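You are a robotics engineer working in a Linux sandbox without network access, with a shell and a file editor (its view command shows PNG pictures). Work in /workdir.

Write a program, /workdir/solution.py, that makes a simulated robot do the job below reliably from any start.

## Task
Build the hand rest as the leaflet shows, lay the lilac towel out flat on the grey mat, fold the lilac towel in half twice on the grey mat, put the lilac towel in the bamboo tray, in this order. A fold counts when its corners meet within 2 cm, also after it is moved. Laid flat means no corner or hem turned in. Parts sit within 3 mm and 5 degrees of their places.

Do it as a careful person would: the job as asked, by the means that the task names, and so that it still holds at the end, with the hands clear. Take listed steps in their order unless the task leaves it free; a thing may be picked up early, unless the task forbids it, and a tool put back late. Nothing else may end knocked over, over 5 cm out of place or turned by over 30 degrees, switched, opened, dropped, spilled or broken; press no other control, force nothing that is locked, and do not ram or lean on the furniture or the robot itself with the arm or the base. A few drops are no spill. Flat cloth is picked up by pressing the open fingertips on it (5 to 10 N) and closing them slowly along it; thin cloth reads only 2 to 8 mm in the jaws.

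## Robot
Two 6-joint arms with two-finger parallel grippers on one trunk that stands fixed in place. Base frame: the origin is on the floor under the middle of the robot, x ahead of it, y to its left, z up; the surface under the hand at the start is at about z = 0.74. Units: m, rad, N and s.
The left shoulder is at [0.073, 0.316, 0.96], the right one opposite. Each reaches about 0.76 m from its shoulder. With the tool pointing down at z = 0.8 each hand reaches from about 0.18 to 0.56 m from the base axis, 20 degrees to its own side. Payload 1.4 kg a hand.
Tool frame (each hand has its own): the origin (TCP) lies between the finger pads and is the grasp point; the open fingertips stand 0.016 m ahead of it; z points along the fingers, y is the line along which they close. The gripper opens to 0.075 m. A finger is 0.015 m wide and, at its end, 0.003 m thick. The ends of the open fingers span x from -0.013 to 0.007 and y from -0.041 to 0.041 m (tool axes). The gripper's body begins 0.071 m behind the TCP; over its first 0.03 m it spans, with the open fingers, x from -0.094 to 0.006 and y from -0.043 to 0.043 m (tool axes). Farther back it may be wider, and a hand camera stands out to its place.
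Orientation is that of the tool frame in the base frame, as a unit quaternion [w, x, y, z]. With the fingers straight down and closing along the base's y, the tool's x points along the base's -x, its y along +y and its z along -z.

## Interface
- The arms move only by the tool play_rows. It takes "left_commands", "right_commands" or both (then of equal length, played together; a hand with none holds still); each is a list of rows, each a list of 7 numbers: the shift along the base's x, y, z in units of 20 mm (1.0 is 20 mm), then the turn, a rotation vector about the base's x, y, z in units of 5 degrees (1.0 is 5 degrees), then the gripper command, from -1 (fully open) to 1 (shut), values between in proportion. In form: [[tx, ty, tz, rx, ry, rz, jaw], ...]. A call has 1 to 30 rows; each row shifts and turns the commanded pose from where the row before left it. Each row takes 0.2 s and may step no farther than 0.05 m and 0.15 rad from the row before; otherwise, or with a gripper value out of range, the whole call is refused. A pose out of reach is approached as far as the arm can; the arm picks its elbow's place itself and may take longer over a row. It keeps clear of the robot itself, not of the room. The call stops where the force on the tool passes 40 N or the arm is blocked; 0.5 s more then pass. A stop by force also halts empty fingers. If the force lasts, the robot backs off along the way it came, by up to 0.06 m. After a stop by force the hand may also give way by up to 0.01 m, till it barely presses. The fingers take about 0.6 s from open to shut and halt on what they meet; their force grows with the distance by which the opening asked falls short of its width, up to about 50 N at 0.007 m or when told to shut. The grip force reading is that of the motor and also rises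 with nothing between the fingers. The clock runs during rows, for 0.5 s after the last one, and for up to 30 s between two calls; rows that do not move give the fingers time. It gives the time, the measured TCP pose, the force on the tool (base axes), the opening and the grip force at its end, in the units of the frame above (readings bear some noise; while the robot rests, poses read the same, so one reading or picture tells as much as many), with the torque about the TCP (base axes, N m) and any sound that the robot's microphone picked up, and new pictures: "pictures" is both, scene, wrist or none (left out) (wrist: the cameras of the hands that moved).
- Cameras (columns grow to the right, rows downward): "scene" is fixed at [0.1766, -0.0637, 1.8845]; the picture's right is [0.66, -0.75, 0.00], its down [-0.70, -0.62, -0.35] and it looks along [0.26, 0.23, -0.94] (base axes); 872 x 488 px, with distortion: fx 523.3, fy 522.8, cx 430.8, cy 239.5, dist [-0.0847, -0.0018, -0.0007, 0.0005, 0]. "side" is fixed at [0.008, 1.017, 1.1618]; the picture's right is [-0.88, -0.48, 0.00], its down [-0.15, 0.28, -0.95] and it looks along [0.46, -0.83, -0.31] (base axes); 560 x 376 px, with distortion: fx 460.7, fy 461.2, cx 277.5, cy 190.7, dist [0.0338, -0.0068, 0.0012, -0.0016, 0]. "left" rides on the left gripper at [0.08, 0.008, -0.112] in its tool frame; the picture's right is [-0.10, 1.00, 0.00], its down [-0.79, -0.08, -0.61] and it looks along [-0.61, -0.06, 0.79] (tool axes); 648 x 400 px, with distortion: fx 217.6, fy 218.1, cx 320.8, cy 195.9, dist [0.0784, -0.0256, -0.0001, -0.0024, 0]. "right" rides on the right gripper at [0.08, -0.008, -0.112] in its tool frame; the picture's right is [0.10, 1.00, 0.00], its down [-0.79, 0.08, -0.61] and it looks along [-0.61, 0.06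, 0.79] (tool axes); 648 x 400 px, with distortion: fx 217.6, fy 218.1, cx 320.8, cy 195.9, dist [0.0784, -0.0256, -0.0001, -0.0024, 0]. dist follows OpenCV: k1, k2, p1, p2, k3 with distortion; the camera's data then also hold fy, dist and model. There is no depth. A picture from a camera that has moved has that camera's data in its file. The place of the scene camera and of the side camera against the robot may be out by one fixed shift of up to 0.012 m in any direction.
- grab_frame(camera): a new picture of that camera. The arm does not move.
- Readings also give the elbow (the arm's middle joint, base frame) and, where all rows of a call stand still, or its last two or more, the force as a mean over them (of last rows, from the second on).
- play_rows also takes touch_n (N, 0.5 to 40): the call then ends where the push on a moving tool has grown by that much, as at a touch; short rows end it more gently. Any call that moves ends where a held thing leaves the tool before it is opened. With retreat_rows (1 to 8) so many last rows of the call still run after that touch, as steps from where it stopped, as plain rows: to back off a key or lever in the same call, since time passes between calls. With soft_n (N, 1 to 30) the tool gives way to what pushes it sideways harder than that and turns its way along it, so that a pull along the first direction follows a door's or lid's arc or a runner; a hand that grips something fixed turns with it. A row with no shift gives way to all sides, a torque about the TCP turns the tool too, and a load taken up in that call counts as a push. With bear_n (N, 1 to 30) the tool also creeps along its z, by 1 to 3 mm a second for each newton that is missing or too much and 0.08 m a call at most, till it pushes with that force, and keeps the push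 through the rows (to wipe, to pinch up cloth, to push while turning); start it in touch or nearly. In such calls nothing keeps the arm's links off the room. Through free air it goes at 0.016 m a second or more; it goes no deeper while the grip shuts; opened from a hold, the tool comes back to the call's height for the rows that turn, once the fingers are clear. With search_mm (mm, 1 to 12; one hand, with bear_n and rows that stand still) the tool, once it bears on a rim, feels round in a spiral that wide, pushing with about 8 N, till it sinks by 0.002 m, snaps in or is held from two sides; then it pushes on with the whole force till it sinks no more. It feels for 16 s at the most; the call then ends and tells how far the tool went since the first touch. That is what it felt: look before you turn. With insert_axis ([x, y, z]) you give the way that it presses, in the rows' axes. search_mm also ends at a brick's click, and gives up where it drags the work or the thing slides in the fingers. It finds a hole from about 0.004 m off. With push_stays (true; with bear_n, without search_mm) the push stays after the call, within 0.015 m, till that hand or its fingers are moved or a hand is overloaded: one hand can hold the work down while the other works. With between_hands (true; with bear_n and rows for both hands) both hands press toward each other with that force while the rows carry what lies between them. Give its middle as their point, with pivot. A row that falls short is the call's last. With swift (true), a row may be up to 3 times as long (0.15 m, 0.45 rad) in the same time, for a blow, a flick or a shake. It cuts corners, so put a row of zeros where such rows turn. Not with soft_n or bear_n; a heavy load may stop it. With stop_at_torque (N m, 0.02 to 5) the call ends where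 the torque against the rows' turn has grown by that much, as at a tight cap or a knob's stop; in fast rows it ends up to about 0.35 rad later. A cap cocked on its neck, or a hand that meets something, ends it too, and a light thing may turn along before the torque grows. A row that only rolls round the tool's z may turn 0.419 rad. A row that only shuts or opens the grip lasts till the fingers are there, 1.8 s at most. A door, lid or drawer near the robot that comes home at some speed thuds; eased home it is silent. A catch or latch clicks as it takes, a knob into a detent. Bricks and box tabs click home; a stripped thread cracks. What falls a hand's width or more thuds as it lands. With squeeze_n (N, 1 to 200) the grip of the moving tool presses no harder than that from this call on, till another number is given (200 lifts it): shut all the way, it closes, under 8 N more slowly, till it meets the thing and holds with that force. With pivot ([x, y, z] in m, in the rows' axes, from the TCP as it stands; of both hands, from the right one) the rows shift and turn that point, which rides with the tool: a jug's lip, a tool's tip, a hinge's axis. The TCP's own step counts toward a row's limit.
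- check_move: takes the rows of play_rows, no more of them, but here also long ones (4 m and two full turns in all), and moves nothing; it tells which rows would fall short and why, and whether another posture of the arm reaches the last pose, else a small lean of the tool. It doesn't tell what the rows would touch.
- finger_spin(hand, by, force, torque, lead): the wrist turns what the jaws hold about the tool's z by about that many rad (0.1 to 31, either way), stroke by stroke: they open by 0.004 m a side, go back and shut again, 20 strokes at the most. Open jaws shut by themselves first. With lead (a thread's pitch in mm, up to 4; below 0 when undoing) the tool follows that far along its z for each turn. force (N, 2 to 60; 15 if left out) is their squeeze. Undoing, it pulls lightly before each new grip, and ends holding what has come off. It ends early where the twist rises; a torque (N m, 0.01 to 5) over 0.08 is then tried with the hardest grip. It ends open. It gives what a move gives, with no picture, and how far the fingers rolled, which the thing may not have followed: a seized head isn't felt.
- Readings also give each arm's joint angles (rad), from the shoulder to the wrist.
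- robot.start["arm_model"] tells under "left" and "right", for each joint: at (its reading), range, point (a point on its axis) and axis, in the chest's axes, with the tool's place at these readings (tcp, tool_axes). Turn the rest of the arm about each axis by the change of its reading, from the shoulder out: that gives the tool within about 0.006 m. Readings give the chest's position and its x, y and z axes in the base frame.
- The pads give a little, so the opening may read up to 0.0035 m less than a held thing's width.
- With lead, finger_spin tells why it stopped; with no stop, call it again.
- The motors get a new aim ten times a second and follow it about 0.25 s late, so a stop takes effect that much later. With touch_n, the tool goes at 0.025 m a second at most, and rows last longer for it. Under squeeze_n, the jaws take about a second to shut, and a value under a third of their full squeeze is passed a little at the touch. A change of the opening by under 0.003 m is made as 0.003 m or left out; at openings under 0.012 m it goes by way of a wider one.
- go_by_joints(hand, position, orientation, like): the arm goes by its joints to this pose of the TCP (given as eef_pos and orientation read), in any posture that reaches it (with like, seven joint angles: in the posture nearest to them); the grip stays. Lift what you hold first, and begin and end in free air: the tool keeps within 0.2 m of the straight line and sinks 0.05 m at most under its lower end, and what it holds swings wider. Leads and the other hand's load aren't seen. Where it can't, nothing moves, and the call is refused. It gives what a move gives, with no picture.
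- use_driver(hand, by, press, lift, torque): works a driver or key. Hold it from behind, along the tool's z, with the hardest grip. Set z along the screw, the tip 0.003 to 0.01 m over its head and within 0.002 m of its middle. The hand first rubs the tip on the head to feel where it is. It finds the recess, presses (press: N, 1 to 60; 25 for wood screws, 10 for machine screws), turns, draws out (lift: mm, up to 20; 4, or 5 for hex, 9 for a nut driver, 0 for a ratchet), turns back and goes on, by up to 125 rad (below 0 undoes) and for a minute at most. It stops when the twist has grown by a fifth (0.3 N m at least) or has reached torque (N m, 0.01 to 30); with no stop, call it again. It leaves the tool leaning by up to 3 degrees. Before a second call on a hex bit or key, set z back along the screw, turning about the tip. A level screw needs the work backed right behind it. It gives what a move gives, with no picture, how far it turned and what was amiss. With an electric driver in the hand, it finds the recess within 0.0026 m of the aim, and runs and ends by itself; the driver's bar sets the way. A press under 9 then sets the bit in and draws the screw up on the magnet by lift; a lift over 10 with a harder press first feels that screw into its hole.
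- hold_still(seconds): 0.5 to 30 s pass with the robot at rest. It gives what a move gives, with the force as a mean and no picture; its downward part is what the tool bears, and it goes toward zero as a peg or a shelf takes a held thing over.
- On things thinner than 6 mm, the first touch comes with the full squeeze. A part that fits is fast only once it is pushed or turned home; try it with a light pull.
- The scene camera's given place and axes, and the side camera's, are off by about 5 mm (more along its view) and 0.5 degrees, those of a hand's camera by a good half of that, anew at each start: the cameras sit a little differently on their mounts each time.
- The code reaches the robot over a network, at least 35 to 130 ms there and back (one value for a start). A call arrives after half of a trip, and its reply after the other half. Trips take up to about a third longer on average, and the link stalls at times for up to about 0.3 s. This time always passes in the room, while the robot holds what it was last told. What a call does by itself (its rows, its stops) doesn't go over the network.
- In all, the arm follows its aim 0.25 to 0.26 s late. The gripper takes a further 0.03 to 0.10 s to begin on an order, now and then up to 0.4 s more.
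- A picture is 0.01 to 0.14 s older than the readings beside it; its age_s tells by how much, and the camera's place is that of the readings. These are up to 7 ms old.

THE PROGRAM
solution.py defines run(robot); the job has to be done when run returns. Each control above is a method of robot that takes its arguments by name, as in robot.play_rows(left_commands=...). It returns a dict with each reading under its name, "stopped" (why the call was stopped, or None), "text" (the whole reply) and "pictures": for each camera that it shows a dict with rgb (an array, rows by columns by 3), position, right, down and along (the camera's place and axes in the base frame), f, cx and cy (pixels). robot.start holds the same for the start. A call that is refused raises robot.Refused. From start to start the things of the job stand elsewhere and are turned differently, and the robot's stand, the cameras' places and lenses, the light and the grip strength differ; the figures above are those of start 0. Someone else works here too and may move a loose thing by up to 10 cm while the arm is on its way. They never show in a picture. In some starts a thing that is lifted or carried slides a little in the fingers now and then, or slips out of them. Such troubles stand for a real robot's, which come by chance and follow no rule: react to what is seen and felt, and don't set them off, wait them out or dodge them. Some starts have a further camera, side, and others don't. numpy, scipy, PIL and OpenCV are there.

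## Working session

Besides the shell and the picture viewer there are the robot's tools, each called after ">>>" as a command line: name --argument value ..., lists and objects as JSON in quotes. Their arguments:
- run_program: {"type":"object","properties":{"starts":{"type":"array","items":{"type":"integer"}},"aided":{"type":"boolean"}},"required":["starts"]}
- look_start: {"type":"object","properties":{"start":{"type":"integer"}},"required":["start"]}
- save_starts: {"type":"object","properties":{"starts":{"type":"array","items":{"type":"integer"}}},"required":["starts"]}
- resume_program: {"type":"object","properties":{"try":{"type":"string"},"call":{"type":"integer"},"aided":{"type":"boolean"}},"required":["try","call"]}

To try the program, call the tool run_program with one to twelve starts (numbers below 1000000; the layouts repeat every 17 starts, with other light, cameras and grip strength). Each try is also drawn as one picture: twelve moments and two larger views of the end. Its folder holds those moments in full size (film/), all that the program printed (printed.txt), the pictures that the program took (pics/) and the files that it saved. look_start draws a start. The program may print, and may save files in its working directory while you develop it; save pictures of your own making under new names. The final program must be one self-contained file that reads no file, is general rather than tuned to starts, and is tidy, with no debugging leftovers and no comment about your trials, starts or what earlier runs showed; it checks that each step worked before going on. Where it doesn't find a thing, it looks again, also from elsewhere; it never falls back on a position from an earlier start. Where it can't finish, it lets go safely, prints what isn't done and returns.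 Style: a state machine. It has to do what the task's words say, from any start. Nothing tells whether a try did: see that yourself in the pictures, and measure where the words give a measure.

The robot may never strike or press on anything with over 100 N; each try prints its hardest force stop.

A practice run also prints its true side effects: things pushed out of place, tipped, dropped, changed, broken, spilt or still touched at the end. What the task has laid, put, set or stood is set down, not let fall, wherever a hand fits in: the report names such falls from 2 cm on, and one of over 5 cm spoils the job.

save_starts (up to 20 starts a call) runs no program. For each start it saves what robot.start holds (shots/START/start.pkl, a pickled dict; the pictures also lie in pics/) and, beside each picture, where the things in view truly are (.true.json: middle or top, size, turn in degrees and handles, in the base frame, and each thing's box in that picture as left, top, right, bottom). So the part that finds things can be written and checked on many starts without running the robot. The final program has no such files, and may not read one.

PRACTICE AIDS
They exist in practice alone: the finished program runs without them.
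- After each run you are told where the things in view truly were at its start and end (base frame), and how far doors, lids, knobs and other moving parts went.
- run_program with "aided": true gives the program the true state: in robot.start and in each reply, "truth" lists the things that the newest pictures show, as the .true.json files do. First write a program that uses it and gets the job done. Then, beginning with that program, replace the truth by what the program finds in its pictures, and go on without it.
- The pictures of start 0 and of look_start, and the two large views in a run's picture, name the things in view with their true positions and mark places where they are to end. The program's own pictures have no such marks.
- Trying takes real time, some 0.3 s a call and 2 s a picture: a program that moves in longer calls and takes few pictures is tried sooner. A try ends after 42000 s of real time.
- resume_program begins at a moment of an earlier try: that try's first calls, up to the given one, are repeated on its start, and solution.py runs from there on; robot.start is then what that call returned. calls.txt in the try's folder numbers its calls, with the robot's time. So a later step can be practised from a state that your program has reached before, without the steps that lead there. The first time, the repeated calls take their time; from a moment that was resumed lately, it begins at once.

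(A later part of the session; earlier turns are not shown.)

```bash
cd /workdir && cat src/90_job*.py && cat dev/j.py dev/x.py b.sh build.sh
```

```text
# ---------------------------------------------------------------------------------------------
# The job
# ---------------------------------------------------------------------------------------------

class Job:
    """The state machine: each state is a method that does one step and gives the next state.

    After every step, and after every trouble, a survey finds out from a new picture how things stand."""

    MOST_TRIES = {"find_the_mat": 4, "calibrate_arms": 3, "survey_parts": 32, "survey_towel": 40, "spread_towel": 10, "put_away": 4}
    GOALS = ("build the hand rest", "lay the towel out flat", "fold the towel once", "fold the towel again",
             "put the towel in the tray")

    def __init__(self, robot):
        self.robot, self.rig = robot, Rig(robot)
        self.tries, self.done = collections.Counter(), 0
        self.mat = self.bench = self.plan = self.towel = self.tray = None
        self.uncalibrated, self.cushion_pressed = list(self.rig.hands.values()), False
        self.folds, self.tried_places = 0, []

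    def run(self):
        state = self.find_the_mat
        while state:
            name = state.__name__
            self.tries[name] += 1
            if self.tries[name] > self.MOST_TRIES.get(name, 12):
                break
            try:
                state = self.step(state)
            except (Trouble, self.robot.Refused) as trouble:
                print("%s: %s" % (name.replace("_", " "), trouble))
                state = self.recover
        if state:
            self.let_go_safely()
            print("Not done: " + ", ".join(self.GOALS[self.done:]))

    def step(self, state):
        return state()

    def let_go_safely(self):
        with contextlib.suppress(Trouble, self.robot.Refused):
            if self.done:
                put_cloth_down(self.rig, spread_middle(self.mat))
            self.rig.park()

    def recover(self):
        self.tries["recover"] = 0
        self.let_go_safely()
        if self.uncalibrated:
            return self.calibrate_arms if self.mat is not None else self.find_the_mat
        return self.survey_towel if self.done else self.survey_parts

    # Getting ready

    def find_the_mat(self):
        self.rig.park()
        view = self.rig.grab("scene")
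        found = find_mat(view)
        if found is None:
            raise Trouble("the mat does not show")
        self.mat, self.rig.scene_change = found
        self.rig.greys["scene"] = mat_colour([view.nudged(self.rig.scene_change)], self.mat)
        return self.calibrate_arms

    def calibrate_arms(self):
        self.uncalibrated = [hand for hand in self.uncalibrated if not calibrate(hand, self.mat)]
        if self.uncalibrated and self.tries["calibrate_arms"] < self.MOST_TRIES["calibrate_arms"]:
            return self.calibrate_arms
        self.uncalibrated = []
        return self.survey_parts

    # The hand rest

    def survey_parts(self):
        hand = self.rig.left
        self.rig.park()
        self.bench = bench = Bench(self.rig.scene(), self.mat, self.bench)
        if bench.topped and self.cushion_pressed:
            self.done = 1
            return self.survey_towel
        self.cushion_pressed = False
        if bench.foot is None or bench.cushion is None or not (bench.posts or all(bench.filled)):
            raise Trouble("not all parts of the hand rest show")
        if bench.topped:
            return self.move_cushion_aside
        if not any(bench.filled) and self.tries["move_cushion_aside"] + self.tries["place_foot"] < 5:
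            if cushion_is_in_the_way(hand, bench):
                return self.move_cushion_aside
            self.plan = plan_foot(hand, bench)
            if self.plan:
                return self.place_foot
        if all(bench.filled):
            return self.fit_cushion
        return self.fit_post if stands(self.next_post) else self.stand_post

    @property
    def next_post(self):
        """The loose post nearest to the foot, but rather one that has not been tried where it is."""
        return min(self.bench.posts, key=lambda post: norm(post.middle - self.bench.foot.middle)
                   + sum(norm(post.middle - place) < 0.015 for place in self.tried_places) // 2)

    def move_cushion_aside(self):
        shelve_cushion(self.rig.left, self.bench)
        return self.survey_parts

    def place_foot(self):
        move_foot(self.rig.left, self.plan)
        return self.survey_parts

    def stand_post(self):
        post = self.next_post
        self.tried_places.append(post.middle)
        stand_post_up(self.rig.left, self.bench, post)
        return self.survey_parts

    def fit_post(self):
        post = self.next_post
        self.tried_places.append(post.middle)
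        fit_one_post(self.rig.left, self.bench, post)
        return self.survey_parts

    def fit_cushion(self):
        fit_the_cushion(self.rig.left, self.bench)
        self.cushion_pressed, self.tried_places = True, []
        return self.survey_parts

    # The towel

    @property
    def boxes(self):
        return self.bench.obstacles() + (rim_of(self.tray) if self.tray else [])

    def survey_towel(self):
        self.rig.park()
        view = self.rig.scene()
        self.tray = find_tray(view, self.mat) or self.tray
        self.towel = towel = Outline.find(view, Chart(self.mat[:2] + [-0.32, -0.65], self.mat[:2] + [0.42, 0.35], 0.002))
        if towel is None or self.tray is None:
            raise Trouble("the towel or the tray does not show")
        if self.folds == 2 and norm((towel.middle - self.tray.middle)[:2]) < 0.05:
            return self.check_tray
        on_mat = towel.beyond(Solid.level(self.mat[:3], self.mat[3]), MAT_SIZE) < 0.004
        for folds, shape, state in ((2, QUARTER, self.put_away), (1, HALF, self.second_fold), (0, FLAT, self.first_fold)):
            if folds <= self.folds and on_mat and towel.is_rectangle(*shape):
                self.folds, self.done = folds, 2 + folds
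                return state
        self.folds, self.done = 0, 1
        return self.spread_towel

    def freshness(self, *corners):
        """Less for corners at places where the towel was tried before and has stayed."""
        return 0.3 ** sum(norm(corner.tip - place) < 0.012 for corner in corners for place in self.tried_places)

    def spread_towel(self):
        rig, towel, boxes, middle = self.rig, self.towel, self.boxes, spread_middle(self.mat)
        score, corners = max(((score * self.freshness(*corners.values()), corners)
                              for score, corners in hem_pairs(rig, towel, boxes)), key=lambda pair: pair[0],
                             default=(0.0, None))
        LOG("pair", score, *[c.tip for c in (corners or {}).values()])
        if score > 0.04:
            self.tried_places += [corner.tip for corner in corners.values()]
            hang_and_lay(rig, corners, boxes, middle)
            return self.survey_towel
        score, hand, corner, goal = max(((score * self.freshness(corner), hand, corner, goal)
                                         for score, hand, corner, goal in drags(rig, towel, middle, boxes)),
                                        key=lambda choice: choice[0], default=(0.0, None, None, None))
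        if score > 0.01:
            LOG("drag", score, hand.side, corner.tip, goal)
            self.tried_places.append(corner.tip)
            drag(rig, take_corners(rig, {hand: corner}, boxes)[hand], goal, middle)
            return self.survey_towel
        pinch = plan_ridge(rig, towel, middle, boxes, self.tried_places)
        if pinch is None:
            raise Trouble("the towel is out of reach")
        LOG("ridge", pinch.hand.side, pinch.point)
        self.tried_places.append(pinch.point)
        stand_over(rig, {pinch.hand: (pinch.point, pinch.yaw)})
        pinch_up(rig, [pinch])
        edge = Corner(pinch.point, unit(towel.middle - pinch.point), 0.0, 0.0, 0)
        drag(rig, pinch, drag_goal(pinch.hand, towel, edge, middle, boxes), middle)
        return self.survey_towel

    def first_fold(self):
        fold_once(self.rig, self.towel, self.boxes)
        self.folds = 1
        return self.survey_towel

    def second_fold(self):
        fold_again(self.rig, self.towel, self.boxes)
        self.folds = 2
        return self.survey_towel

    def put_away(self):
        put_in_tray(self.rig, self.towel, self.tray, self.mat, self.boxes)
        return self.survey_towel

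    def check_tray(self):
        self.towel.is_rectangle(*QUARTER)
        LOG("beyond", self.towel.beyond(self.tray, TRAY))
        return None


def run(robot):
    Job(robot).run()
import os, pickle, time, glob, copy, traceback, builtins
np.set_printoptions(precision=3, suppress=True, linewidth=200)
def print(*a,**k):
    with open('log.txt','a') as f: builtins.print(*a,file=f,**k)
START=int(os.getcwd().split('start')[-1].split('_')[0]) if 'start' in os.getcwd() else -1
class Spy:
    def __init__(s,robot): s.r=robot; s.start=robot.start; s.Refused=robot.Refused; s.n=0; s.truth={}; s.t=0; s.note(robot.start); s.last=None
    def note(s,rep):
        tr=rep.get('truth') or []
        for t in tr:
            if t['name']!='gold post': s.truth[t['name']]=t
        s.truth['posts']=[t for t in tr if t['name']=='gold post']
        s.t=rep.get('time',s.t)
    def __getattr__(s,k):
        def f(**kw):
            rep=getattr(s.r,k)(**kw); s.n+=1; s.note(rep)
            open('texts.txt','a').write(f"--- {s.n} {k} { {a:(len(b) if a.endswith('commands') else b) for a,b in kw.items()} }\n{rep.get('text','')[:1500]}\n")
            if 'out of reach' in rep.get('text',''): print('   !!',s.n,[l[:170] for l in rep['text'].split('\n') if 'out of reach' in l])
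            if rep.get('stopped') and 'touch_n' not in kw: print('   !stop',s.n,rep['stopped'][:150])
            return rep
        return f
def fmt(x):
    if isinstance(x,Plan): return f'plan(from {fmt(x.thing)} to {fmt(x.goal)} lift {x.lift} cost {x.grip.cost:.2f} w {x.grip.width})'
    if isinstance(x,Solid): return f"<{' '.join('%.1f'%v for v in x.middle*1000)} | {' '.join('%.1f'%v for v in np.degrees(turn_between(np.eye(3),x.axes)))}>"
    if isinstance(x,np.ndarray): return '('+' '.join('%.0f'%v for v in x.ravel()*1000)+')'
    return f'{x:.3g}' if isinstance(x,float) else str(x)
class DevJob(Job):
    STOP=None
    def __init__(s,robot):
        s.spy=Spy(robot); Job.__init__(s,s.spy); rig=s.rig; s.k=0; s.t0=time.time(); s.tmat=None
        rig.note=s.note; rig.log=s.log; globals()['LOG']=s.log; s.first=None; s.tag='x'
        scene=rig.scene
        def sc():
            v=scene(); s.keep(s.tag,'scene',v); return v
        rig.scene=sc
        if 'grey mat' in s.spy.truth: s.tmat=np.r_[s.spy.truth['grey mat']['top'],0]
        t=robot.start['time']
        if t>1:
            fs=glob.glob(f'/workdir/my/state/{START}_*.pkl'); q=np.r_[robot.start['left_joint angles'],robot.start['right_joint angles']]
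            f=min(fs,key=lambda f:abs(float(f.split('_')[-1][:-4])-t)); S=pickle.load(open(f,'rb')); print('resumed',f,t)
            s.first=S.pop('state'); s.spy.n=S.pop('n'); rig.scene_change,rig.greys,c=S.pop('rig'); s.__dict__.update(S); s.uncalibrated=[]
            s.tray=s.tray and Solid(*s.tray)
            if s.bench:
                b=s.bench; s.bench=B=Bench.__new__(Bench); B.foot=b['foot'] and Solid(*b['foot']); B.cushion=b['cushion'] and Solid(*b['cushion']); B.filled=b['filled']; B.posts=[]
            for a in SIDES: rig.hands[a].errors,rig.hands[a].mount,rig.hands[a].opening=c[a]
    def log(s,*a): print(f'[{s.spy.n}]',*map(fmt,a))
    def mine(s,p): return placed(np.array(p)-s.tmat[:3],s.mat)
    def keep(s,tag,c,v):
        s.k+=1; n=f's{s.k:03d}_{tag}_{c}'; cv2.imwrite(n+'.png',v.image[:,:,::-1].astype(np.uint8))
        pickle.dump((v.image.astype(np.uint8),v.position,v.axes,v.lens,np.packbits(v.hidden),s.spy.truth.get('lilac towel'),s.mat,s.tmat,v.grey,dict(s.spy.truth)),open(n+'.pkl','wb'))
    def note(s,tag,*more):
        hs=[h for h in s.rig.hands.values() if h.opening==0 or h in more]
        if s.tmat is not None:
            for h in hs: s.keep(tag,h.side,h.look())
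        print(f'[{s.spy.n}]',tag,f's{s.k}',*[f"{h.side[0]} p={fmt(h.fingertips)} w={h.width*1000:.1f}" for h in hs]); s.truth(False)
    def truth(s,parts=True):
        T=s.spy.truth
        if s.tmat is None or s.mat is None: return
        if s.done and 'lilac towel' in T:
            t=T['lilac towel']; c=s.mine(t['own_corners'])
            print('     T open',t['lies_open'],*map(fmt,c),'gaps',[int(1000*norm((a-b)[:2])) for i,a in enumerate(c[:3]) for b in c[i+1:]] if s.folds or s.tag=='first_fold' else '')
        else:
            m=lambda t:fmt(s.mine(t['centre']))
            print('     T',*[f"{n[-7:]}{m(T[n])}y{T[n]['yaw']:.0f}t{T[n]['tilt']}" for n in ('hand rest foot','wrist cushion') if n in T],*[f"{m(t)}t{t['tilt']}" for t in T['posts']])
    def step(s,state):
        if s.first: state=getattr(s,s.first); s.first=None
        s.tag=name=state.__name__
        if name.startswith('survey'):
            b=s.bench and dict(foot=s.bench.foot and tuple(s.bench.foot),cushion=s.bench.cushion and tuple(s.bench.cushion),filled=s.bench.filled)
            rig=s.rig; S=dict(state=name,n=s.spy.n,rig=(rig.scene_change,rig.greys,{a:(h.errors,h.mount,h.opening) for a,h in rig.hands.items()}),bench=b,
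                   **{k:getattr(s,k) for k in 'mat tmat folds done cushion_pressed'.split()},tray=s.tray and tuple(s.tray))
            pickle.dump(S,open(f'/workdir/my/state/{START}_{s.spy.t:.1f}.pkl','wb'))
        print(f'== {name} call {s.spy.n} t={s.spy.t} real={time.time()-s.t0:.0f}')
        try: nxt=state()
        except (Trouble,s.spy.Refused):
            s.note('trouble'); raise
        except Exception:
            print('CRASH',traceback.format_exc()); return None
        if name.startswith('survey'): print(f'   s{s.k}',f'area {s.towel.area/TOWEL**2:.2f}' if s.towel else (s.bench.filled,[int(stands(p)) for p in s.bench.posts])); s.truth()
        if nxt and s.STOP and s.STOP(nxt.__name__): return None
        return nxt
def run(robot):
    DevJob(robot).run()
def variant():
    n=0
    while True:
        try: os.mkdir(f'/workdir/my/var/{n}'); return n
        except FileExistsError: n+=1
DevJob.MOST_TRIES=dict(Job.MOST_TRIES,spread_towel=8,put_away=3,second_fold=3,first_fold=2,survey_parts=16)
#!/bin/bash
cd /workdir; cat dev/j.py dev/x.py > dev/_t.py; ./build.sh dev/_t.py
#!/bin/bash
cd /workdir
python3 - "$@" <<'PY'
import sys,glob
parts=[open(f).read().strip('\n') for f in sorted(glob.glob('src/*.py'))]
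open('lib.py','w').write('\n\n\n'.join(parts)+'\n')
parts+=[open(f).read().strip('\n') for f in sys.argv[1:]]
open('solution.py','w').write('\n\n\n'.join(parts)+'\n')
PY
python3 -m py_compile solution.py && wc -l solution.py
```

```bash
cd /workdir && cat src/00_head.py src/30_rig.py src/50_towel_sight.py
```

```text
"""Builds the hand rest, spreads the towel on the mat, folds it twice and lays it in the tray."""

import collections
import contextlib
import functools
import itertools

import cv2
import numpy as np
from scipy import ndimage
from scipy.spatial.transform import Rotation

# Sizes of the things (m).
TABLE_Z = 0.740
MAT_Z = 0.741
MAT_SIZE = (0.400, 0.380)
TOWEL = 0.292
CLOTH_Z = 0.745
FOOT = np.array([0.190, 0.070, 0.018])
HOLES = np.array([[-0.07, 0.0, 0.009], [0.0, 0.0, 0.009], [0.07, 0.0, 0.009]])
HOLE_RADIUS, HOLE_DEPTH = 0.0115, 0.0105
POST = np.array([0.022, 0.022, 0.065])
POST_RADIUS, POST_LENGTH, POST_BEVEL = 0.0102, 0.065, 0.0003
CUSHION, SOCKET_DEPTH = np.array([0.204, 0.056, 0.040]), 0.011
PAD, PAD_ROUNDING = np.array([0.2035, 0.057, 0.022]), 0.0098
REST_HEIGHT = FOOT[2] - HOLE_DEPTH + POST_LENGTH - SOCKET_DEPTH + CUSHION[2]
TRAY, TRAY_WALL, TRAY_Z = np.array([0.210, 0.210, 0.024]), 0.005, 0.745

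# The robot (m, rad).
SIDES = ("left", "right")
SIGN = {"left": 1.0, "right": -1.0}
SHOULDER = {side: np.array([0.06, 0.3 * SIGN[side], 0.96]) for side in SIDES}
SHOULDER_OFFSET, UPPER_ARM, FOREARM, FOREARM_BEND, WRIST = 0.02, 0.264, 0.2523, 0.2402, 0.0741
WRIST_TO_TCP = np.array([0.0442, 0.0, 0.1662])
JOINT_LOW = np.array([-2.5, -1.53, 0.04, -1.535, -1.53, -2.055])
JOINT_HIGH = np.array([2.5, 2.05, 3.05, 1.535, 1.53, 2.055])
STAND = np.array([0.174, 0.46, 0.87])
PARK = np.array([0.13, 0.58, 0.98])
TRAVEL_Z = 0.90
OPEN = 0.075
TIP = 0.016
X, Y, UP = np.eye(3)
BOX_CORNERS = np.array(list(itertools.product((-0.5, 0.5), repeat=3)))


class Trouble(Exception):
    """A step did not work out."""
# ---------------------------------------------------------------------------------------------
# The arms
# ---------------------------------------------------------------------------------------------

# Edges of the open left gripper as its camera sees them (tool frame, mm), clockwise in the picture.
GRIPPER_EDGES = 1e-3 * np.array([
    [-35.0, -61.9, -62.1, 6.4, -62.4, -61.8], [6.4, -60.1, -51.0, 6.2, -45.5, -15.3],
    [6.0, -44.3, -10.6, 5.9, -40.8, 9.2], [-10.5, -37.6, 9.4, -58.4, -37.5, -60.5],
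    [-1.8, -17.8, -70.3, -1.8, -0.5, -70.3], [6.1, 7.3, -64.0, 6.1, 24.1, -63.9],
    [-42.8, 37.6, -37.8, -10.7, 37.5, 13.2], [5.8, 40.7, 7.7, 5.7, 44.2, -11.2],
    [5.8, 45.7, -15.8, 5.6, 58.8, -46.7], [6.3, 61.9, -68.9, -24.8, 62.4, -68.6]]).reshape(-1, 2, 3)
# Corners of a finger from its pad outward, and of the gripper's body (tool frame).
FINGER = 1e-3 * np.array([[6, 0, 16], [-10, 0, 16], [6, 3, 16], [-10, 3, 16], [6, 24, -51], [6, 25, -69],
                          [6, 0, -69], [-70, 0, -69], [-70, 25, -69]])
GRIPPER_BODY = 1e-3 * np.array(list(itertools.product((7, -94), (-45, 45), (-63, -105, -160))))
# The box round the gripper that the robot keeps clear of its own stand.
GRIPPER_HULL = 1e-3 * np.array(list(itertools.product((7, -70), (-63, 63), (16, -70))))

# How far an arm may be from its readings: joint zeros, base shift, base tilt, two link lengths, sag.
ARM_SPREAD = np.r_[np.radians([0.8, 1.5, 1.5, 2.5, 1.5, 2.5]), 0.015, 0.015, 0.004, np.radians([0.8, 1.0]),
                   0.0025, 0.0025, np.radians([0.02, 0.04, 0.15, 0.2])]
SAG = np.radians([0.0, 0.03, 0.04, 0.5, 0.7, 0.0])
MOUNT_SPREAD = np.array([0.003, 0.003, 0.006, 0.005, 0.005, 0.005])


@functools.cache
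def hand_shape(opening):
    """Points on the outside of the fingers, the gripper's body and the camera (tool frame)."""
    fingers = [[x, side * (opening / 2 + out * (0.003 + 0.022 * up)), TIP - 0.085 * up]
               for up in np.linspace(0, 1, 7) for x in np.linspace(-0.011 - 0.058 * up, 0.007, 2 + round(4 * up))
               for side in (-1, 1) for out in (0, 1)]
    body = itertools.product(np.linspace(-0.094, 0.006, 6), np.linspace(-0.065, 0.065, 7), [-0.071])
    camera = itertools.product((0.065, 0.098), (-0.02, 0.02), (-0.1, -0.125))
    return np.vstack([fingers, list(body), list(camera)])


def tip_pose(point, axes):
    """The tool pose that has the fingertips at the point."""
    return Solid(point - TIP * axes[:, 2], axes)


def read_pose(reply, side):
    w, x, y, z = reply[side + "_orientation"]
    return np.array(reply[side + "_eef_pos"], float), Rotation.from_quat([x, y, z, w]).as_matrix()


class Posture:
    """A tool pose as the motors read it; tells where things on the hand truly are."""

    def __init__(self, side, position, axes):
        self.side = side
        self.q = inverse(side, position, axes)[0]
        self.load = gravity_torques(side, self.q)
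        self.read = forward(side, self.q)

    def truly(self, errors, position, axes):
        q = self.q + errors[:6] + self.load * (SAG + np.r_[0.0, errors[13:17], 0.0])
        points, _, tool = arm_frames(self.side, q)
        tcp = points[5] + tool @ WRIST_TO_TCP + errors[11:13] @ unit(np.diff(points[1:4], axis=0))
        tilt = turn([errors[9], errors[10], 0.0])
        tcp = SHOULDER[self.side] + errors[6:9] + tilt @ (tcp - SHOULDER[self.side])
        change = tilt @ tool @ self.read[1].T
        return tcp + change @ (position - self.read[0]), change @ axes


class Hand:
    """One arm: its calibration and its latest readings, as true poses."""

    def __init__(self, rig, side):
        self.rig, self.side = rig, side
        self.errors = np.zeros(len(ARM_SPREAD))
        self.mount = np.zeros(6)
        self.opening = OPEN

    def true_pose(self, position, axes):
        return Posture(self.side, position, axes).truly(self.errors, position, axes)

    def read_for(self, position, axes):
        """The reading at which the tool truly has this pose."""
        guess = position, axes
        for _ in range(3):
            there = self.true_pose(*guess)
            guess = guess[0] + position - there[0], axes @ there[1].T @ guess[1]
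        return guess

    @property
    def pose(self):
        return Solid(*self.true_pose(*read_pose(self.rig.reply, self.side)))

    @property
    def position(self):
        return self.pose[0]

    @property
    def axes(self):
        return self.pose[1]

    @property
    def fingertips(self):
        position, axes = self.pose
        return position + TIP * axes[:, 2]

    @property
    def width(self):
        return float(self.rig.reply[self.side + "_width"])

    @property
    def holds(self):
        return self.opening == 0.0 and self.width > 0.0001

    def reaches(self, position, axes, margin=0.1):
        """Whether the arm gets to this pose within its joints' ranges and clear of the robot's own stand."""
        position = position - self.errors[6:9]
        q, span = inverse(self.side, position, axes)
        q -= self.errors[:6]
        if span > 0.502 or np.any(q < JOINT_LOW + margin) or np.any(q > JOINT_HIGH - margin):
            return False
        hull, points = position + GRIPPER_HULL @ axes.T, position + hand_shape(0.05) @ axes.T
        in_stand = np.all(np.c_[hull[:, 0], np.abs(hull[:, 1]), hull[:, 2]] < STAND, axis=1)
        return not in_stand.any() and np.linalg.norm((points - SHOULDER[self.side])[:, :2], axis=1).min() > 0.08

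    def leant(self, tips, axes, tilt):
        """The tool pose with the fingertips at a point, leant outward from these axes."""
        return tip_pose(tips, turn(-tilt * bearing(azimuth(self.side, tips) + np.pi / 2)) @ axes)

    def least_tilt(self, tips, axes):
        """How far the tool must lean outward from these axes for the fingertips to reach the point."""
        return next((tilt for tilt in np.arange(0, 1.3, 0.025) if self.reaches(*self.leant(tips, axes, tilt))), np.inf)

    def route(self, points, orientations):
        """Poses with the fingertips at the points, each leant outward as far as it and its neighbours need."""
        tilts = [self.least_tilt(*step) for step in zip(points, orientations)]
        if np.inf in tilts:
            raise Trouble("the way is out of the %s hand's reach" % self.side)
        return [self.leant(*step) for step in zip(points, orientations, ndimage.maximum_filter1d(tilts, 3))]

    def corrected(self, view, reply):
        """A picture of this hand's camera with its true pose, and with the gripper blanked out."""
        position, axes = read_pose(reply, self.side)
        view = view.nudged(self.mount)
        hidden = np.zeros(view.hidden.shape, np.uint8)
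        finger = FINGER + reply[self.side + "_width"] / 2 * Y
        for part in (finger, finger * [1, -1, 1], GRIPPER_BODY):
            pixels = np.clip(view.pixels(position + part @ axes.T), -2000, 2000)
            cv2.fillConvexPoly(hidden, cv2.convexHull(pixels.round().astype(np.int32)), 1)
        view = view.standing(*Posture(self.side, position, axes).truly(self.errors, view.position, view.axes))
        view.hidden = grown(hidden, 3)
        return view

    def look(self):
        return self.corrected(self.rig.grab(self.side), self.rig.reply)

    def move(self, position, axes=None, **options):
        """Goes there in a straight line."""
        return self.rig.follow({self.side: [(position, self.axes if axes is None else axes)]}, **options)

    def settle(self, position, axes, within=0.0008):
        """Goes there and takes up what the soft joints leave over."""
        for _ in range(4):
            stopped = self.move(position, axes, speed=0.12, rest=1)
            if stopped or norm(self.position - position) < within:
                return stopped
        return None

    def over(self, position, axes):
        """The way up from a pose to where the hand clears everything, drawn in as far as the arm's reach asks."""
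        way = [(position, axes)]
        for z in np.linspace(position[2], TRAVEL_Z, 4)[1:] if position[2] < TRAVEL_Z - 0.01 else []:
            position = at_height(position, z)
            while not self.reaches(position, axes, 0.05) and norm((position - SHOULDER[self.side])[:2]) > 0.36:
                position = position - 0.005 * bearing(azimuth(self.side, position))
            way.append((position, axes))
        return way

    def way_to(self, position, axes):
        """Up, across and down to the pose."""
        up, down = self.over(*self.pose), self.over(position, axes)[::-1]
        return up[1:] + self.swing(*down[0], up[-1]) + down[1:]

    def travel(self, position, axes):
        if self.rig.follow({self.side: self.way_to(position, axes)}):
            raise Trouble("the %s hand was stopped on its way" % self.side)

    def swing(self, position, axes, start=None):
        """The way there that turns each joint evenly."""
        start, end = inverse(self.side, *(start or self.pose))[0], inverse(self.side, position, axes)[0]
        count = 1 + int(np.abs(end - start).max() / 0.25)
        return [forward(self.side, start + (end - start) * k / count) for k in range(1, count)] + [(position, axes)]

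    def grip(self, opening, rows=1, **options):
        """Takes the jaws to this opening over so many rows."""
        steps = np.linspace(max(self.opening, self.width) if opening < self.opening else self.width, opening, rows + 1)
        self.opening = opening
        return self.rig.play({self.side: [row_for(0 * X, 0 * X, w) for w in steps[1:]]}, **options)


def row_for(shift, spin, opening):
    """One row of play_rows from a shift (m), a rotation vector (rad) and the jaws' opening (m)."""
    return np.r_[shift / 0.02, spin / np.radians(5), np.clip(1 - 2 * opening / OPEN, -1, 1)].tolist()


class Rig:
    """The robot, moved and seen through its calibration."""

    def __init__(self, robot):
        self.robot, self.reply = robot, robot.start
        self.hands = {side: Hand(self, side) for side in SIDES}
        self.left, self.right = self.hands["left"], self.hands["right"]
        self.scene_change = np.zeros(6)
        self.greys = {}

    def grab(self, camera):
        view = View.of(self.robot.grab_frame(camera=camera)["pictures"][camera])
        view.grey = self.greys.get(camera)
        return view

    def scene(self):
        return self.grab("scene").nudged(self.scene_change)

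    def play(self, rows, **options):
        """Plays rows for one hand or both; gives the reason if that stopped early."""
        count = len(next(iter(rows.values())))
        size = int(np.ceil(count / np.ceil(count / 30)))
        for first in range(0, count, size):
            part = {side + "_commands": some[first:first + size] for side, some in rows.items()}
            self.reply = self.robot.play_rows(**part, **options)
            if self.reply["stopped"]:
                return self.reply["stopped"]
            if "out of reach" in self.reply["text"]:
                return "out of reach"
        return None

    def follow(self, routes, speed=0.22, rest=0, **options):
        """Moves the hands together through their lists of poses, then rests for some rows."""
        legs = max(len(route) for route in routes.values())
        now = {side: read_pose(self.reply, side) for side in routes}
        rows = {side: [] for side in routes}
        for leg in range(legs):
            steps = {}
            for side, route in routes.items():
                goal = self.hands[side].read_for(*route[min(leg, len(route) - 1)])
                steps[side] = goal[0] - now[side][0], turn_between(now[side][1], goal[1])
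                now[side] = goal
            count = 1 + int(max(max(norm(shift) / (0.2 * speed), norm(spin) / 0.14) for shift, spin in steps.values()))
            for side, (shift, spin) in steps.items():
                rows[side] += [row_for(shift / count, spin / count, self.hands[side].opening)] * count
        for side in routes:
            rows[side] += [row_for(0 * X, 0 * X, self.hands[side].opening)] * rest
        return self.play(rows, **options)

    def park(self, *hands):
        """Swings the hands up and out to their sides, clear of the table and of the scene camera's view."""
        for _ in range(3):
            places = {hand: (PARK * [1, SIGN[hand.side], 1], tool_axes(1.3 * SIGN[hand.side]))
                      for hand in hands or self.hands.values()}
            routes = {hand.side: hand.way_to(*place) for hand, place in places.items()
                      if norm(hand.position - place[0]) > 0.04}
            if not routes or not self.follow(routes):
                return
# ---------------------------------------------------------------------------------------------
# Seeing the towel and the tray
# ---------------------------------------------------------------------------------------------

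Corner = collections.namedtuple("Corner", "tip inward angle score place")


class Outline:
    """The towel's outline on the table, run through anticlockwise in even steps."""

    STEP = 0.002

    def __init__(self, chart, mask, unknown, z):
        contour = max(cv2.findContours(mask.astype(np.uint8), cv2.RETR_EXTERNAL, cv2.CHAIN_APPROX_NONE)[0], key=len)
        cells = contour[::-1 if cv2.contourArea(contour, True) < 0 else 1, 0]
        points = ndimage.gaussian_filter1d(chart.place(cells), 1.5, axis=0, mode="wrap")
        run = np.r_[0.0, np.cumsum(np.linalg.norm(np.diff(points, axis=0), axis=1))]
        even = np.arange(0, run[-1], self.STEP)
        self.points = np.stack([np.interp(even, run, points[:, 0]), np.interp(even, run, points[:, 1]),
                                np.full(len(even), z)], 1)
        self.seen = np.interp(even, run, grown(unknown, 3)[cells[:, 1], cells[:, 0]]) == 0
        self.area = cv2.contourArea(self.points[:, :2].astype(np.float32))
        self.middle = at_height(chart.points[mask].mean(0), z)

    @classmethod
    def find(cls, view, chart, z=CLOTH_Z):
        """The largest lilac patch in this part of the picture, or None."""
        tint = tints(view)
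        drawn, shown = chart.drawn(view, z, np.dstack([tint[..., :2].min(2), tint[..., 0] - tint[..., 1], tint[..., 2]]))
        lilac, reddish, bright = np.moveaxis(drawn, 2, 0)
        likely = shown & (lilac > 0.1) & (reddish < 0.25) & (bright > -0.5)
        core = largest(grown(likely, -0.004 / chart.cell))
        if core.sum() * chart.cell ** 2 < 6e-4:
            return None
        mask = shown & (lilac > 0.55 * np.median(lilac[core])) & (reddish < 0.3)
        mask &= bright > np.median(bright[core]) - 1.0
        mask = grown(grown(ndimage.binary_fill_holes(mask), -1), 1)
        labels = ndimage.label(mask)[0]
        unknown = ~shown
        unknown[[0, -1]] = unknown[:, [0, -1]] = True
        return cls(chart, labels == np.bincount(labels[core]).argmax(), unknown, z)

    def stretch(self, first, last):
        return np.arange(first, last) % len(self.points)

    def corner_at(self, index, span):
        """How the outline would be read as two straight hems that meet here."""
        lines, crooked = [], 0.0
        for sign in (1, -1):
            some = (index + sign * np.arange(3, round(span / self.STEP))) % len(self.points)
            some = some[np.cumprod(self.seen[some]) > 0]
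            if len(some) < 7:
                return None
            middle = self.points[some].mean(0)
            _, spread, axes = np.linalg.svd(self.points[some] - middle, full_matrices=False)
            lines.append((middle, axes[0] * np.sign(axes[0] @ (middle - self.points[index]))))
            crooked += spread[1] / np.sqrt(len(some))
        (ahead, onward), (behind, backward) = lines
        angle = np.arctan2(np.cross(onward, backward)[2], onward @ backward)
        if not 0.5 < angle < 2.4:
            return None
        tip = crossing(ahead, onward, behind, backward)
        blunt = np.linalg.norm(self.points - tip, axis=1).min()
        misfit = ((angle - np.pi / 2) / 0.4) ** 2 + (blunt / 0.008) ** 2 + (crooked / 0.002) ** 2
        inward = unit(onward + backward)
        return Corner(tip + inward * max(0.0, blunt - 0.003), inward, angle, 1 / (1 + misfit), index)

    def corners(self, span=0.04):
        """The pointed places of the outline in their order, each scored as a corner of the cloth."""
        ahead, behind = (unit(np.roll(self.points, shift, 0) - self.points) for shift in (-7, 7))
        bend = np.pi - np.arctan2(np.cross(ahead, behind)[:, 2], (ahead * behind).sum(1)) % (2 * np.pi)
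        peaks = np.flatnonzero((bend == ndimage.maximum_filter1d(bend, 21, mode="wrap")) & (bend > 0.55) & self.seen)
        return [corner for corner in (self.corner_at(index, span) for index in peaks) if corner]

    def between(self, first, second):
        """The length of the outline from one corner on to another."""
        return (second.place - first.place) % len(self.points) * self.STEP

    def frame(self):
        """The four-sided figure that fits the outline: near right, far right, far left and near left corner."""
        box = cv2.boxPoints(cv2.minAreaRect(self.points[:, :2].astype(np.float32)))
        box = np.array(sorted((at_height(point, self.middle[2]) for point in box),
                              key=lambda point: heading(point - at_height(box.mean(0), 0))))
        sides = []
        for start, end in zip(box, np.roll(box, -1, 0)):
            local = Solid.level((start + end) / 2, heading(end - start))
            along, inward, _ = local.own(self.points).T
            near = (np.abs(along) < 0.4 * norm(end - start)) & (inward < 0.03)
            slope, offset = np.polyfit(along[near], inward[near], 1) if near.sum() > 15 else (0.0, 0.0)
            sides.append((local.points(offset * Y), local.axes @ unit([1.0, slope, 0.0])))
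        return np.array([crossing(*sides[k - 1], *sides[k]) for k in range(4)])

    def is_rectangle(self, depth, width, within):
        """Whether the towel lies as a rectangle of this size, squarely before the robot."""
        frame = self.frame()
        sides = np.linalg.norm(frame - np.roll(frame, -1, 0), axis=1)
        strays = [abs(cv2.pointPolygonTest(frame[:, :2].astype(np.float32), point[:2].tolist(), True))
                  for point in self.points]
        LOG("rectangle", sides, np.max(strays), heading(frame[1] - frame[0]))
        return (np.all(np.abs(sides - [depth, width] * 2) < within) and max(strays) < within
                and abs(heading(frame[1] + frame[2] - frame[0] - frame[3])) < 0.25)

    def frame_corners(self):
        frame = self.frame()
        return [Corner(point, unit(unit(before - point) + unit(after - point)), np.pi / 2, 1.0, 0)
                for before, point, after in zip(np.roll(frame, 1, 0), frame, np.roll(frame, -1, 0))]

    def edge_near(self, edge, length):
        """The middle of the straight edge of this length that lies about there; None if there is none."""
        local = Solid.level(edge.tip, heading(edge.inward))
        inward, along, _ = local.own(self.points[self.seen]).T
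        side = (np.abs(along) < 0.35 * length) & (np.abs(inward) < 0.025)
        if side.sum() < 20:
            return None
        slope, offset = np.polyfit(along[side], inward[side], 1)
        ends = [along[(np.abs(inward - offset - 0.028) < 0.016) & (np.abs(along - end) < 0.03)]
                for end in (length / 2, -length / 2)]
        if min(map(len, ends)) < 5:
            return None
        middle = np.mean([np.median(end) for end in ends])
        return edge._replace(tip=local.points([offset + slope * middle, middle, 0.0]),
                             inward=local.axes @ unit([1.0, -slope, 0.0]))

    def corner_near(self, corner):
        """The square corner that takes in the layers which lie about there; None if they lie elsewhere."""
        local = Solid.level(corner.tip, heading(corner.inward) - np.pi / 4)
        own = local.own(self.points[self.seen])
        near = own[np.abs(own).max(1) < 0.055]
        outermost = np.percentile(near, 15, axis=0) if len(near) > 20 else None
        return None if outermost is None or norm(outermost) > 0.03 else corner._replace(tip=local.points(outermost))

    def beyond(self, solid, size):
        """How far the outline stands out over a level rectangle."""
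        return float((np.abs(solid.own(self.points)[:, :2]) - np.array(size[:2]) / 2).max())


def find_tray(view, mat):
    """The bamboo tray, which is redder than the table round it; None if it doesn't show."""
    chart = Chart(mat[:2] + [-0.22, -0.65], mat[:2] + [0.42, 0.0], 0.003)
    red, blue, _ = np.moveaxis(chart.drawn(view, TABLE_Z + TRAY[2] - 0.004, tints(view))[0], 2, 0)
    wood, on_mat = blue < -0.2, chart.under(flat_outline(MAT_SIZE, mat, 0.02)[0])
    if not wood.any():
        return None
    redder = np.where(wood, ramp(red - np.median(red[wood]), 0.015, 0.085), 0.25 * ~on_mat)
    score, middle, yaw = chart.best_rectangle(redder, TRAY - 0.004, 0.018, np.radians(np.arange(-44, 46, 2)))
    LOG("tray", score, middle, yaw)
    return Solid.level(at_height(middle, TABLE_Z + TRAY[2] / 2), yaw) if score > 0.35 else None


def rim_of(tray):
    """The tray's four walls as boxes."""
    walls = [tray.spun(k * np.pi / 2) for k in range(4)]
    return [(Solid(wall.points((TRAY[0] - TRAY_WALL) / 2 * X), wall.axes), np.r_[TRAY_WALL, TRAY[1:]]) for wall in walls]
```

```bash
cd /workdir && cat src/10_geom.py | head -160; cat dev/ed.py dev/s_f.py dev/s_g.py dev/s_t.py
```

```text
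# ---------------------------------------------------------------------------------------------
# Geometry and kinematics
# ---------------------------------------------------------------------------------------------

def norm(v):
    return float(np.linalg.norm(v))


def unit(v):
    v = np.asarray(v, float)
    return v / np.maximum(np.linalg.norm(v, axis=-1, keepdims=True), 1e-12)


def wrap(angle, period=2 * np.pi):
    return (angle + period / 2) % period - period / 2


def heading(v):
    return float(np.arctan2(v[1], v[0]))


def bearing(angle):
    return np.array([np.cos(angle), np.sin(angle), 0.0])


def at_height(point, z):
    return np.array([point[0], point[1], z])


def crossing(start, direction, other_start, other_direction):
    """Where two level lines meet."""
    return start + direction * np.cross(other_start - start, other_direction)[2] / np.cross(direction, other_direction)[2]


def turn(vector):
    """The rotation matrix of a rotation vector."""
    return cv2.Rodrigues(np.asarray(vector, float))[0]


def turn_between(start, end):
    """The rotation vector, in base axes, that takes one orientation to another."""
    return Rotation.from_matrix(end @ start.T).as_rotvec()


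class Solid(collections.namedtuple("Solid", "middle axes")):
    """Where a rigid thing is: its middle, and its own axes as columns."""

    @classmethod
    def level(cls, middle, yaw=0.0):
        return cls(np.asarray(middle, float), turn(yaw * UP))

    @property
    def yaw(self):
        return heading(self.axes[:, 0])

    def points(self, own):
        return self.middle + np.asarray(own) @ self.axes.T

    def own(self, points):
        return (np.asarray(points) - self.middle) @ self.axes

    def carrying(self, other):
        """The place of something that is given in this thing's own frame."""
        return Solid(self.points(other.middle), self.axes @ other.axes)

    def relative(self, other):
        """The place of something in this thing's own frame."""
        return Solid(self.own(other.middle), self.axes.T @ other.axes)

    def nudged(self, change):
        return Solid(self.middle + change[:3], turn(change[3:6]) @ self.axes)

    def raised(self, height):
        return Solid(self.middle + height * UP, self.axes)

    def spun(self, angle, axis=UP):
        """Turned about one of its own axes."""
        return Solid(self.middle, self.axes @ turn(angle * axis))

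    def toward(self, other, share):
        return self.nudged(share * np.r_[other.middle - self.middle, turn_between(self.axes, other.axes)])


def tool_axes(yaw, tilt=0.0, toward=None):
    """Fingers down with the camera looking along yaw, then leant by tilt in the heading toward."""
    toward = yaw if toward is None else toward
    return turn(-tilt * bearing(toward + np.pi / 2)) @ turn(yaw * UP) @ turn(np.pi * Y)


def tool_yaw(axes):
    return wrap(heading(axes[:, 1]) - np.pi / 2)


def arm_frames(side, q):
    """A point on each joint's axis, the axes, and the tool's orientation."""
    base = turn(q[0] * UP)
    shoulder = SHOULDER[side] + SHOULDER_OFFSET * base[:, 0]
    elbow = shoulder + UPPER_ARM * base @ turn(q[1] * Y)[:, 2]
    pitch = elbow + FOREARM * base @ turn((q[1] + q[2] - FOREARM_BEND) * Y)[:, 2]
    hand = base @ turn((q[1] + q[2] + q[3]) * Y)
    wrist = pitch + WRIST * hand[:, 2]
    axes = hand @ turn(q[4] * X) @ turn(q[5] * UP)
    points = np.array([SHOULDER[side], shoulder, elbow, pitch, wrist, wrist])
    return points, np.array([UP, base[:, 1], base[:, 1], base[:, 1], hand[:, 0], axes[:, 2]]), axes


def forward(side, q):
    points, _, axes = arm_frames(side, q)
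    return points[5] + axes @ WRIST_TO_TCP, axes


def inverse(side, position, axes):
    """The joint angles for a tool pose, and the span from the shoulder to the wrist."""
    wrist = position - axes @ WRIST_TO_TCP - SHOULDER[side]
    base = heading(wrist)
    back = turn(-base * UP)
    wrist, local = back @ wrist, back @ axes
    swing = -np.arcsin(np.clip(local[1, 2], -1, 1))
    pitch = np.arctan2(local[0, 2], local[2, 2]) % (2 * np.pi)
    rest = (turn(pitch * Y) @ turn(swing * X)).T @ local
    out = wrist[0] - WRIST * np.sin(pitch) - SHOULDER_OFFSET
    high = wrist[2] - WRIST * np.cos(pitch)
    span = np.hypot(out, high)
    bend = np.arccos(np.clip((span ** 2 - UPPER_ARM ** 2 - FOREARM ** 2) / (2 * UPPER_ARM * FOREARM), -1, 1))
    lift = np.arctan2(out, high) - np.arctan2(FOREARM * np.sin(bend), UPPER_ARM + FOREARM * np.cos(bend))
    elbow = bend + FOREARM_BEND
    return np.array([base, lift, elbow, pitch - lift - elbow, swing, heading(rest[:, 0])]), span


def azimuth(side, point):
    return heading(np.asarray(point)[:2] - SHOULDER[side][:2])


def gravity_torques(side, q):
    """Roughly what the arm's own weight loads each joint with (N m)."""
    points, axes, tool = arm_frames(side, q)
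    masses = np.array([0.0, 1.2, 1.0, 0.45, 0.4, 0.7])
    centres = (points + np.roll(points, -1, 0)) / 2
    centres[5] = points[5] + 0.07 * tool[:, 2]
    moments = [(masses[j:, None] * (centres[j:] - points[j])).sum(0) for j in range(6)]
    return (np.cross(moments, -9.81 * UP) * axes).sum(1)


def rectangle(size, step):
    """Points round a centred rectangle, and their outward normals."""
    points, normals = [], []
    for axis, sign in itertools.product((0, 1), (1, -1)):
        normal, along, length = sign * np.eye(3)[axis], np.eye(3)[1 - axis], size[1 - axis]
        count = max(2, round(length / step))
        points.append(normal * size[axis] / 2 + along * length * ((np.arange(count)[:, None] + 0.5) / count - 0.5))
        normals.append(np.tile(normal, (count, 1)))
    return np.vstack(points), np.vstack(normals)


def placed(points, pose):
    """Points of a thing's own frame in the base frame; pose is x, y, z and yaw."""
    return np.asarray(points) @ turn(pose[3] * UP).T + pose[:3]
def sub(f,*pairs):
    f='/workdir/'+f; s=open(f).read()
    for a,b in zip(pairs[::2],pairs[1::2]):
        assert a in s,(f,a)
        s=s.replace(a,b)
    open(f,'w').write(s)
def between(f,a,b,new):
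    f='/workdir/'+f; s=open(f).read(); i=s.index(a); j=s.index(b,i+1) if b else len(s); open(f,'w').write(s[:i]+new+s[j:])
from vis import *
import re
# corners after each fold, relative to the near-left / near-right corners when flat
def parse(l): return np.array([[int(x) for x in m.split()] for m in re.findall(r'\(([-\d ]+)\)',l)])
for d in sorted(sum((glob.glob(f'/workdir/runs/{a}_start*') for a in sys.argv[1:]),[]),key=lambda d:(d.split('/')[-1][:3],int(d.split('start')[1]))):
    L=open(d+'/log.txt').read().split('\n'); st=None; order=None; out=''; last=None; seen=set()
    f=lambda v:'%d,%d'%tuple(v[:2])
    for i,l in enumerate(L):
        if l.startswith('== '):
            st=l.split()[1]
            if st=='first_fold':
                c=last; m=c.mean(0); order=[int(np.argmax((c-m)[:,:2]@v)) for v in ([-1,1],[1,1],[1,-1],[-1,-1])]; c=c[order]
                out+=f"\n {d.split('start')[1]:>2} flat nl {f(c[0])} fl {f(c[1]-c[0])} fr {f(c[2]-c[0])} nr {f(c[3]-c[0])}"; flat=c; seen=set()
            if st in('first_fold','second_fold','put_away'): act=st
            if st=='spread_towel': order=None
        if l.startswith('     T open'):
            last=c=parse(l); tag=L[i-1].split()[1]
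            if order is None or tag in('trouble',): continue
            c=c[order]
            if tag=='area' and (act,c.tobytes()) in seen: continue
            seen.add((act,c.tobytes()))
            if act=='first_fold' and tag in('folded','area'): out+=f" | F1{'h' if tag=='folded' else ''} L {f(c[1]-c[0])} R {f(c[2]-c[3])}"+(f" (moved {f(c[0]-flat[0])} {f(c[3]-flat[3])})" if tag=='area' else '')
            elif act!='first_fold' and tag in('folded','area','over','down','pinched') and (tag!='pinched' or act=='put_away'):
                if tag=='area' and norm(c[3]-c[0])>150: continue
                out+=f"\n      {act[:3]} {tag[:4]} "+' '.join(f(c[k]-c[3])+(',%d'%(c[k]-c[3])[2]) for k in (2,1,0))+'  G%d'%max(norm((a-b)[:2]) for a in c for b in c)
    print(out,end='')
import sys,re,glob,numpy as np
# corner stack: across / along the diagonal / height, for every logged state in put_away
def parse(l): return np.array([[int(x) for x in m.split()] for m in re.findall(r'\(([-\d ]+)\)',l)])
for d in sum((sorted(glob.glob(f'/workdir/runs/{a}_start*')) for a in sys.argv[1:]),[]):
    L=open(d+'/log.txt').read().split('\n'); order=None; on=False; print(d)
    for i,l in enumerate(L):
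        if 'variant' in l or ' pat ' in l: print(l)
        if l.startswith('     T open'):
            c=parse(l)
            if max(np.linalg.norm((a-b)[:2]) for a in c for b in c)>200: order=None; continue
            if order is None: order=np.argsort(c[:,2])
            c=c[order]; m=c.mean(0); e=c-m; F=lambda v:' '.join('%3.0f'%x for x in v)
            print('  %-8s'%L[i-1].split()[1],'across',F((e[:,1]-e[:,0])*.707),' along',F((e[:,1]+e[:,0])*.707),' z',F(c[:,2]-741),' G%d'%max(np.linalg.norm((a-b)[:2]) for a in c for b in c),*re.findall(r'w=[\d.]+',L[i-1]))
import sys,glob,re
for d in sorted(glob.glob(f'/workdir/runs/{sys.argv[1]}_start*'),key=lambda d:int(d.split('start')[1])):
    L=open(d+'/log.txt').read().split('\n'); out=[]; st=None; ws=[]
    for i,l in enumerate(L):
        if l.startswith('== '):
            st=l.split()[1]; call=l.split()[3]; t=l.split()[4]
            a={'move_cushion_aside':'C','place_foot':'F','stand_post':'S','fit_post':'p','fit_cushion':'c','first_fold':'F1','second_fold':'F2','put_away':'TRAY','check_tray':'CHECK','calibrate_arms':'k'}.get(st)
            if a: out.append(a)
        elif re.match(r'\[\d+\] (drag|ridge) ',l): out.append(l.split()[1]+l.split()[3 if 'drag' in l else 2][0])
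        elif re.match(r'\[\d+\] hang ',l): out.append('hang')
        elif 'pinched' in l and st=='put_away' and 'w=' in l: out.append('w'+l.split('w=')[1])
        elif re.match(r'   s\d+ area',l):
            n=L[i+1]; m=re.search(r'open ([\d.]+)',n); g=re.search(r'gaps \[(.*)\]',n); x=f"@{call}:{m.group(1) if m else l.split()[2]}"
            if g:
                g=sorted(map(int,g.group(1).split(','))); x+=f'g{g[-1] if g[-1]<120 else g[1]}'
            out.append(x)
        elif l and l[0] not in ' [' : out.append('!('+l.split(': ')[-1][:44]+')')
    o=[]
    for x in out:
        k=re.sub(r'@\d+','',x)
        if x.startswith('!') and x in o: x='!'
        o.append(x)
    print(d.split('_')[-1][5:],t,' '.join(o)[:int(sys.argv[2]) if len(sys.argv)>2 else 520])
```

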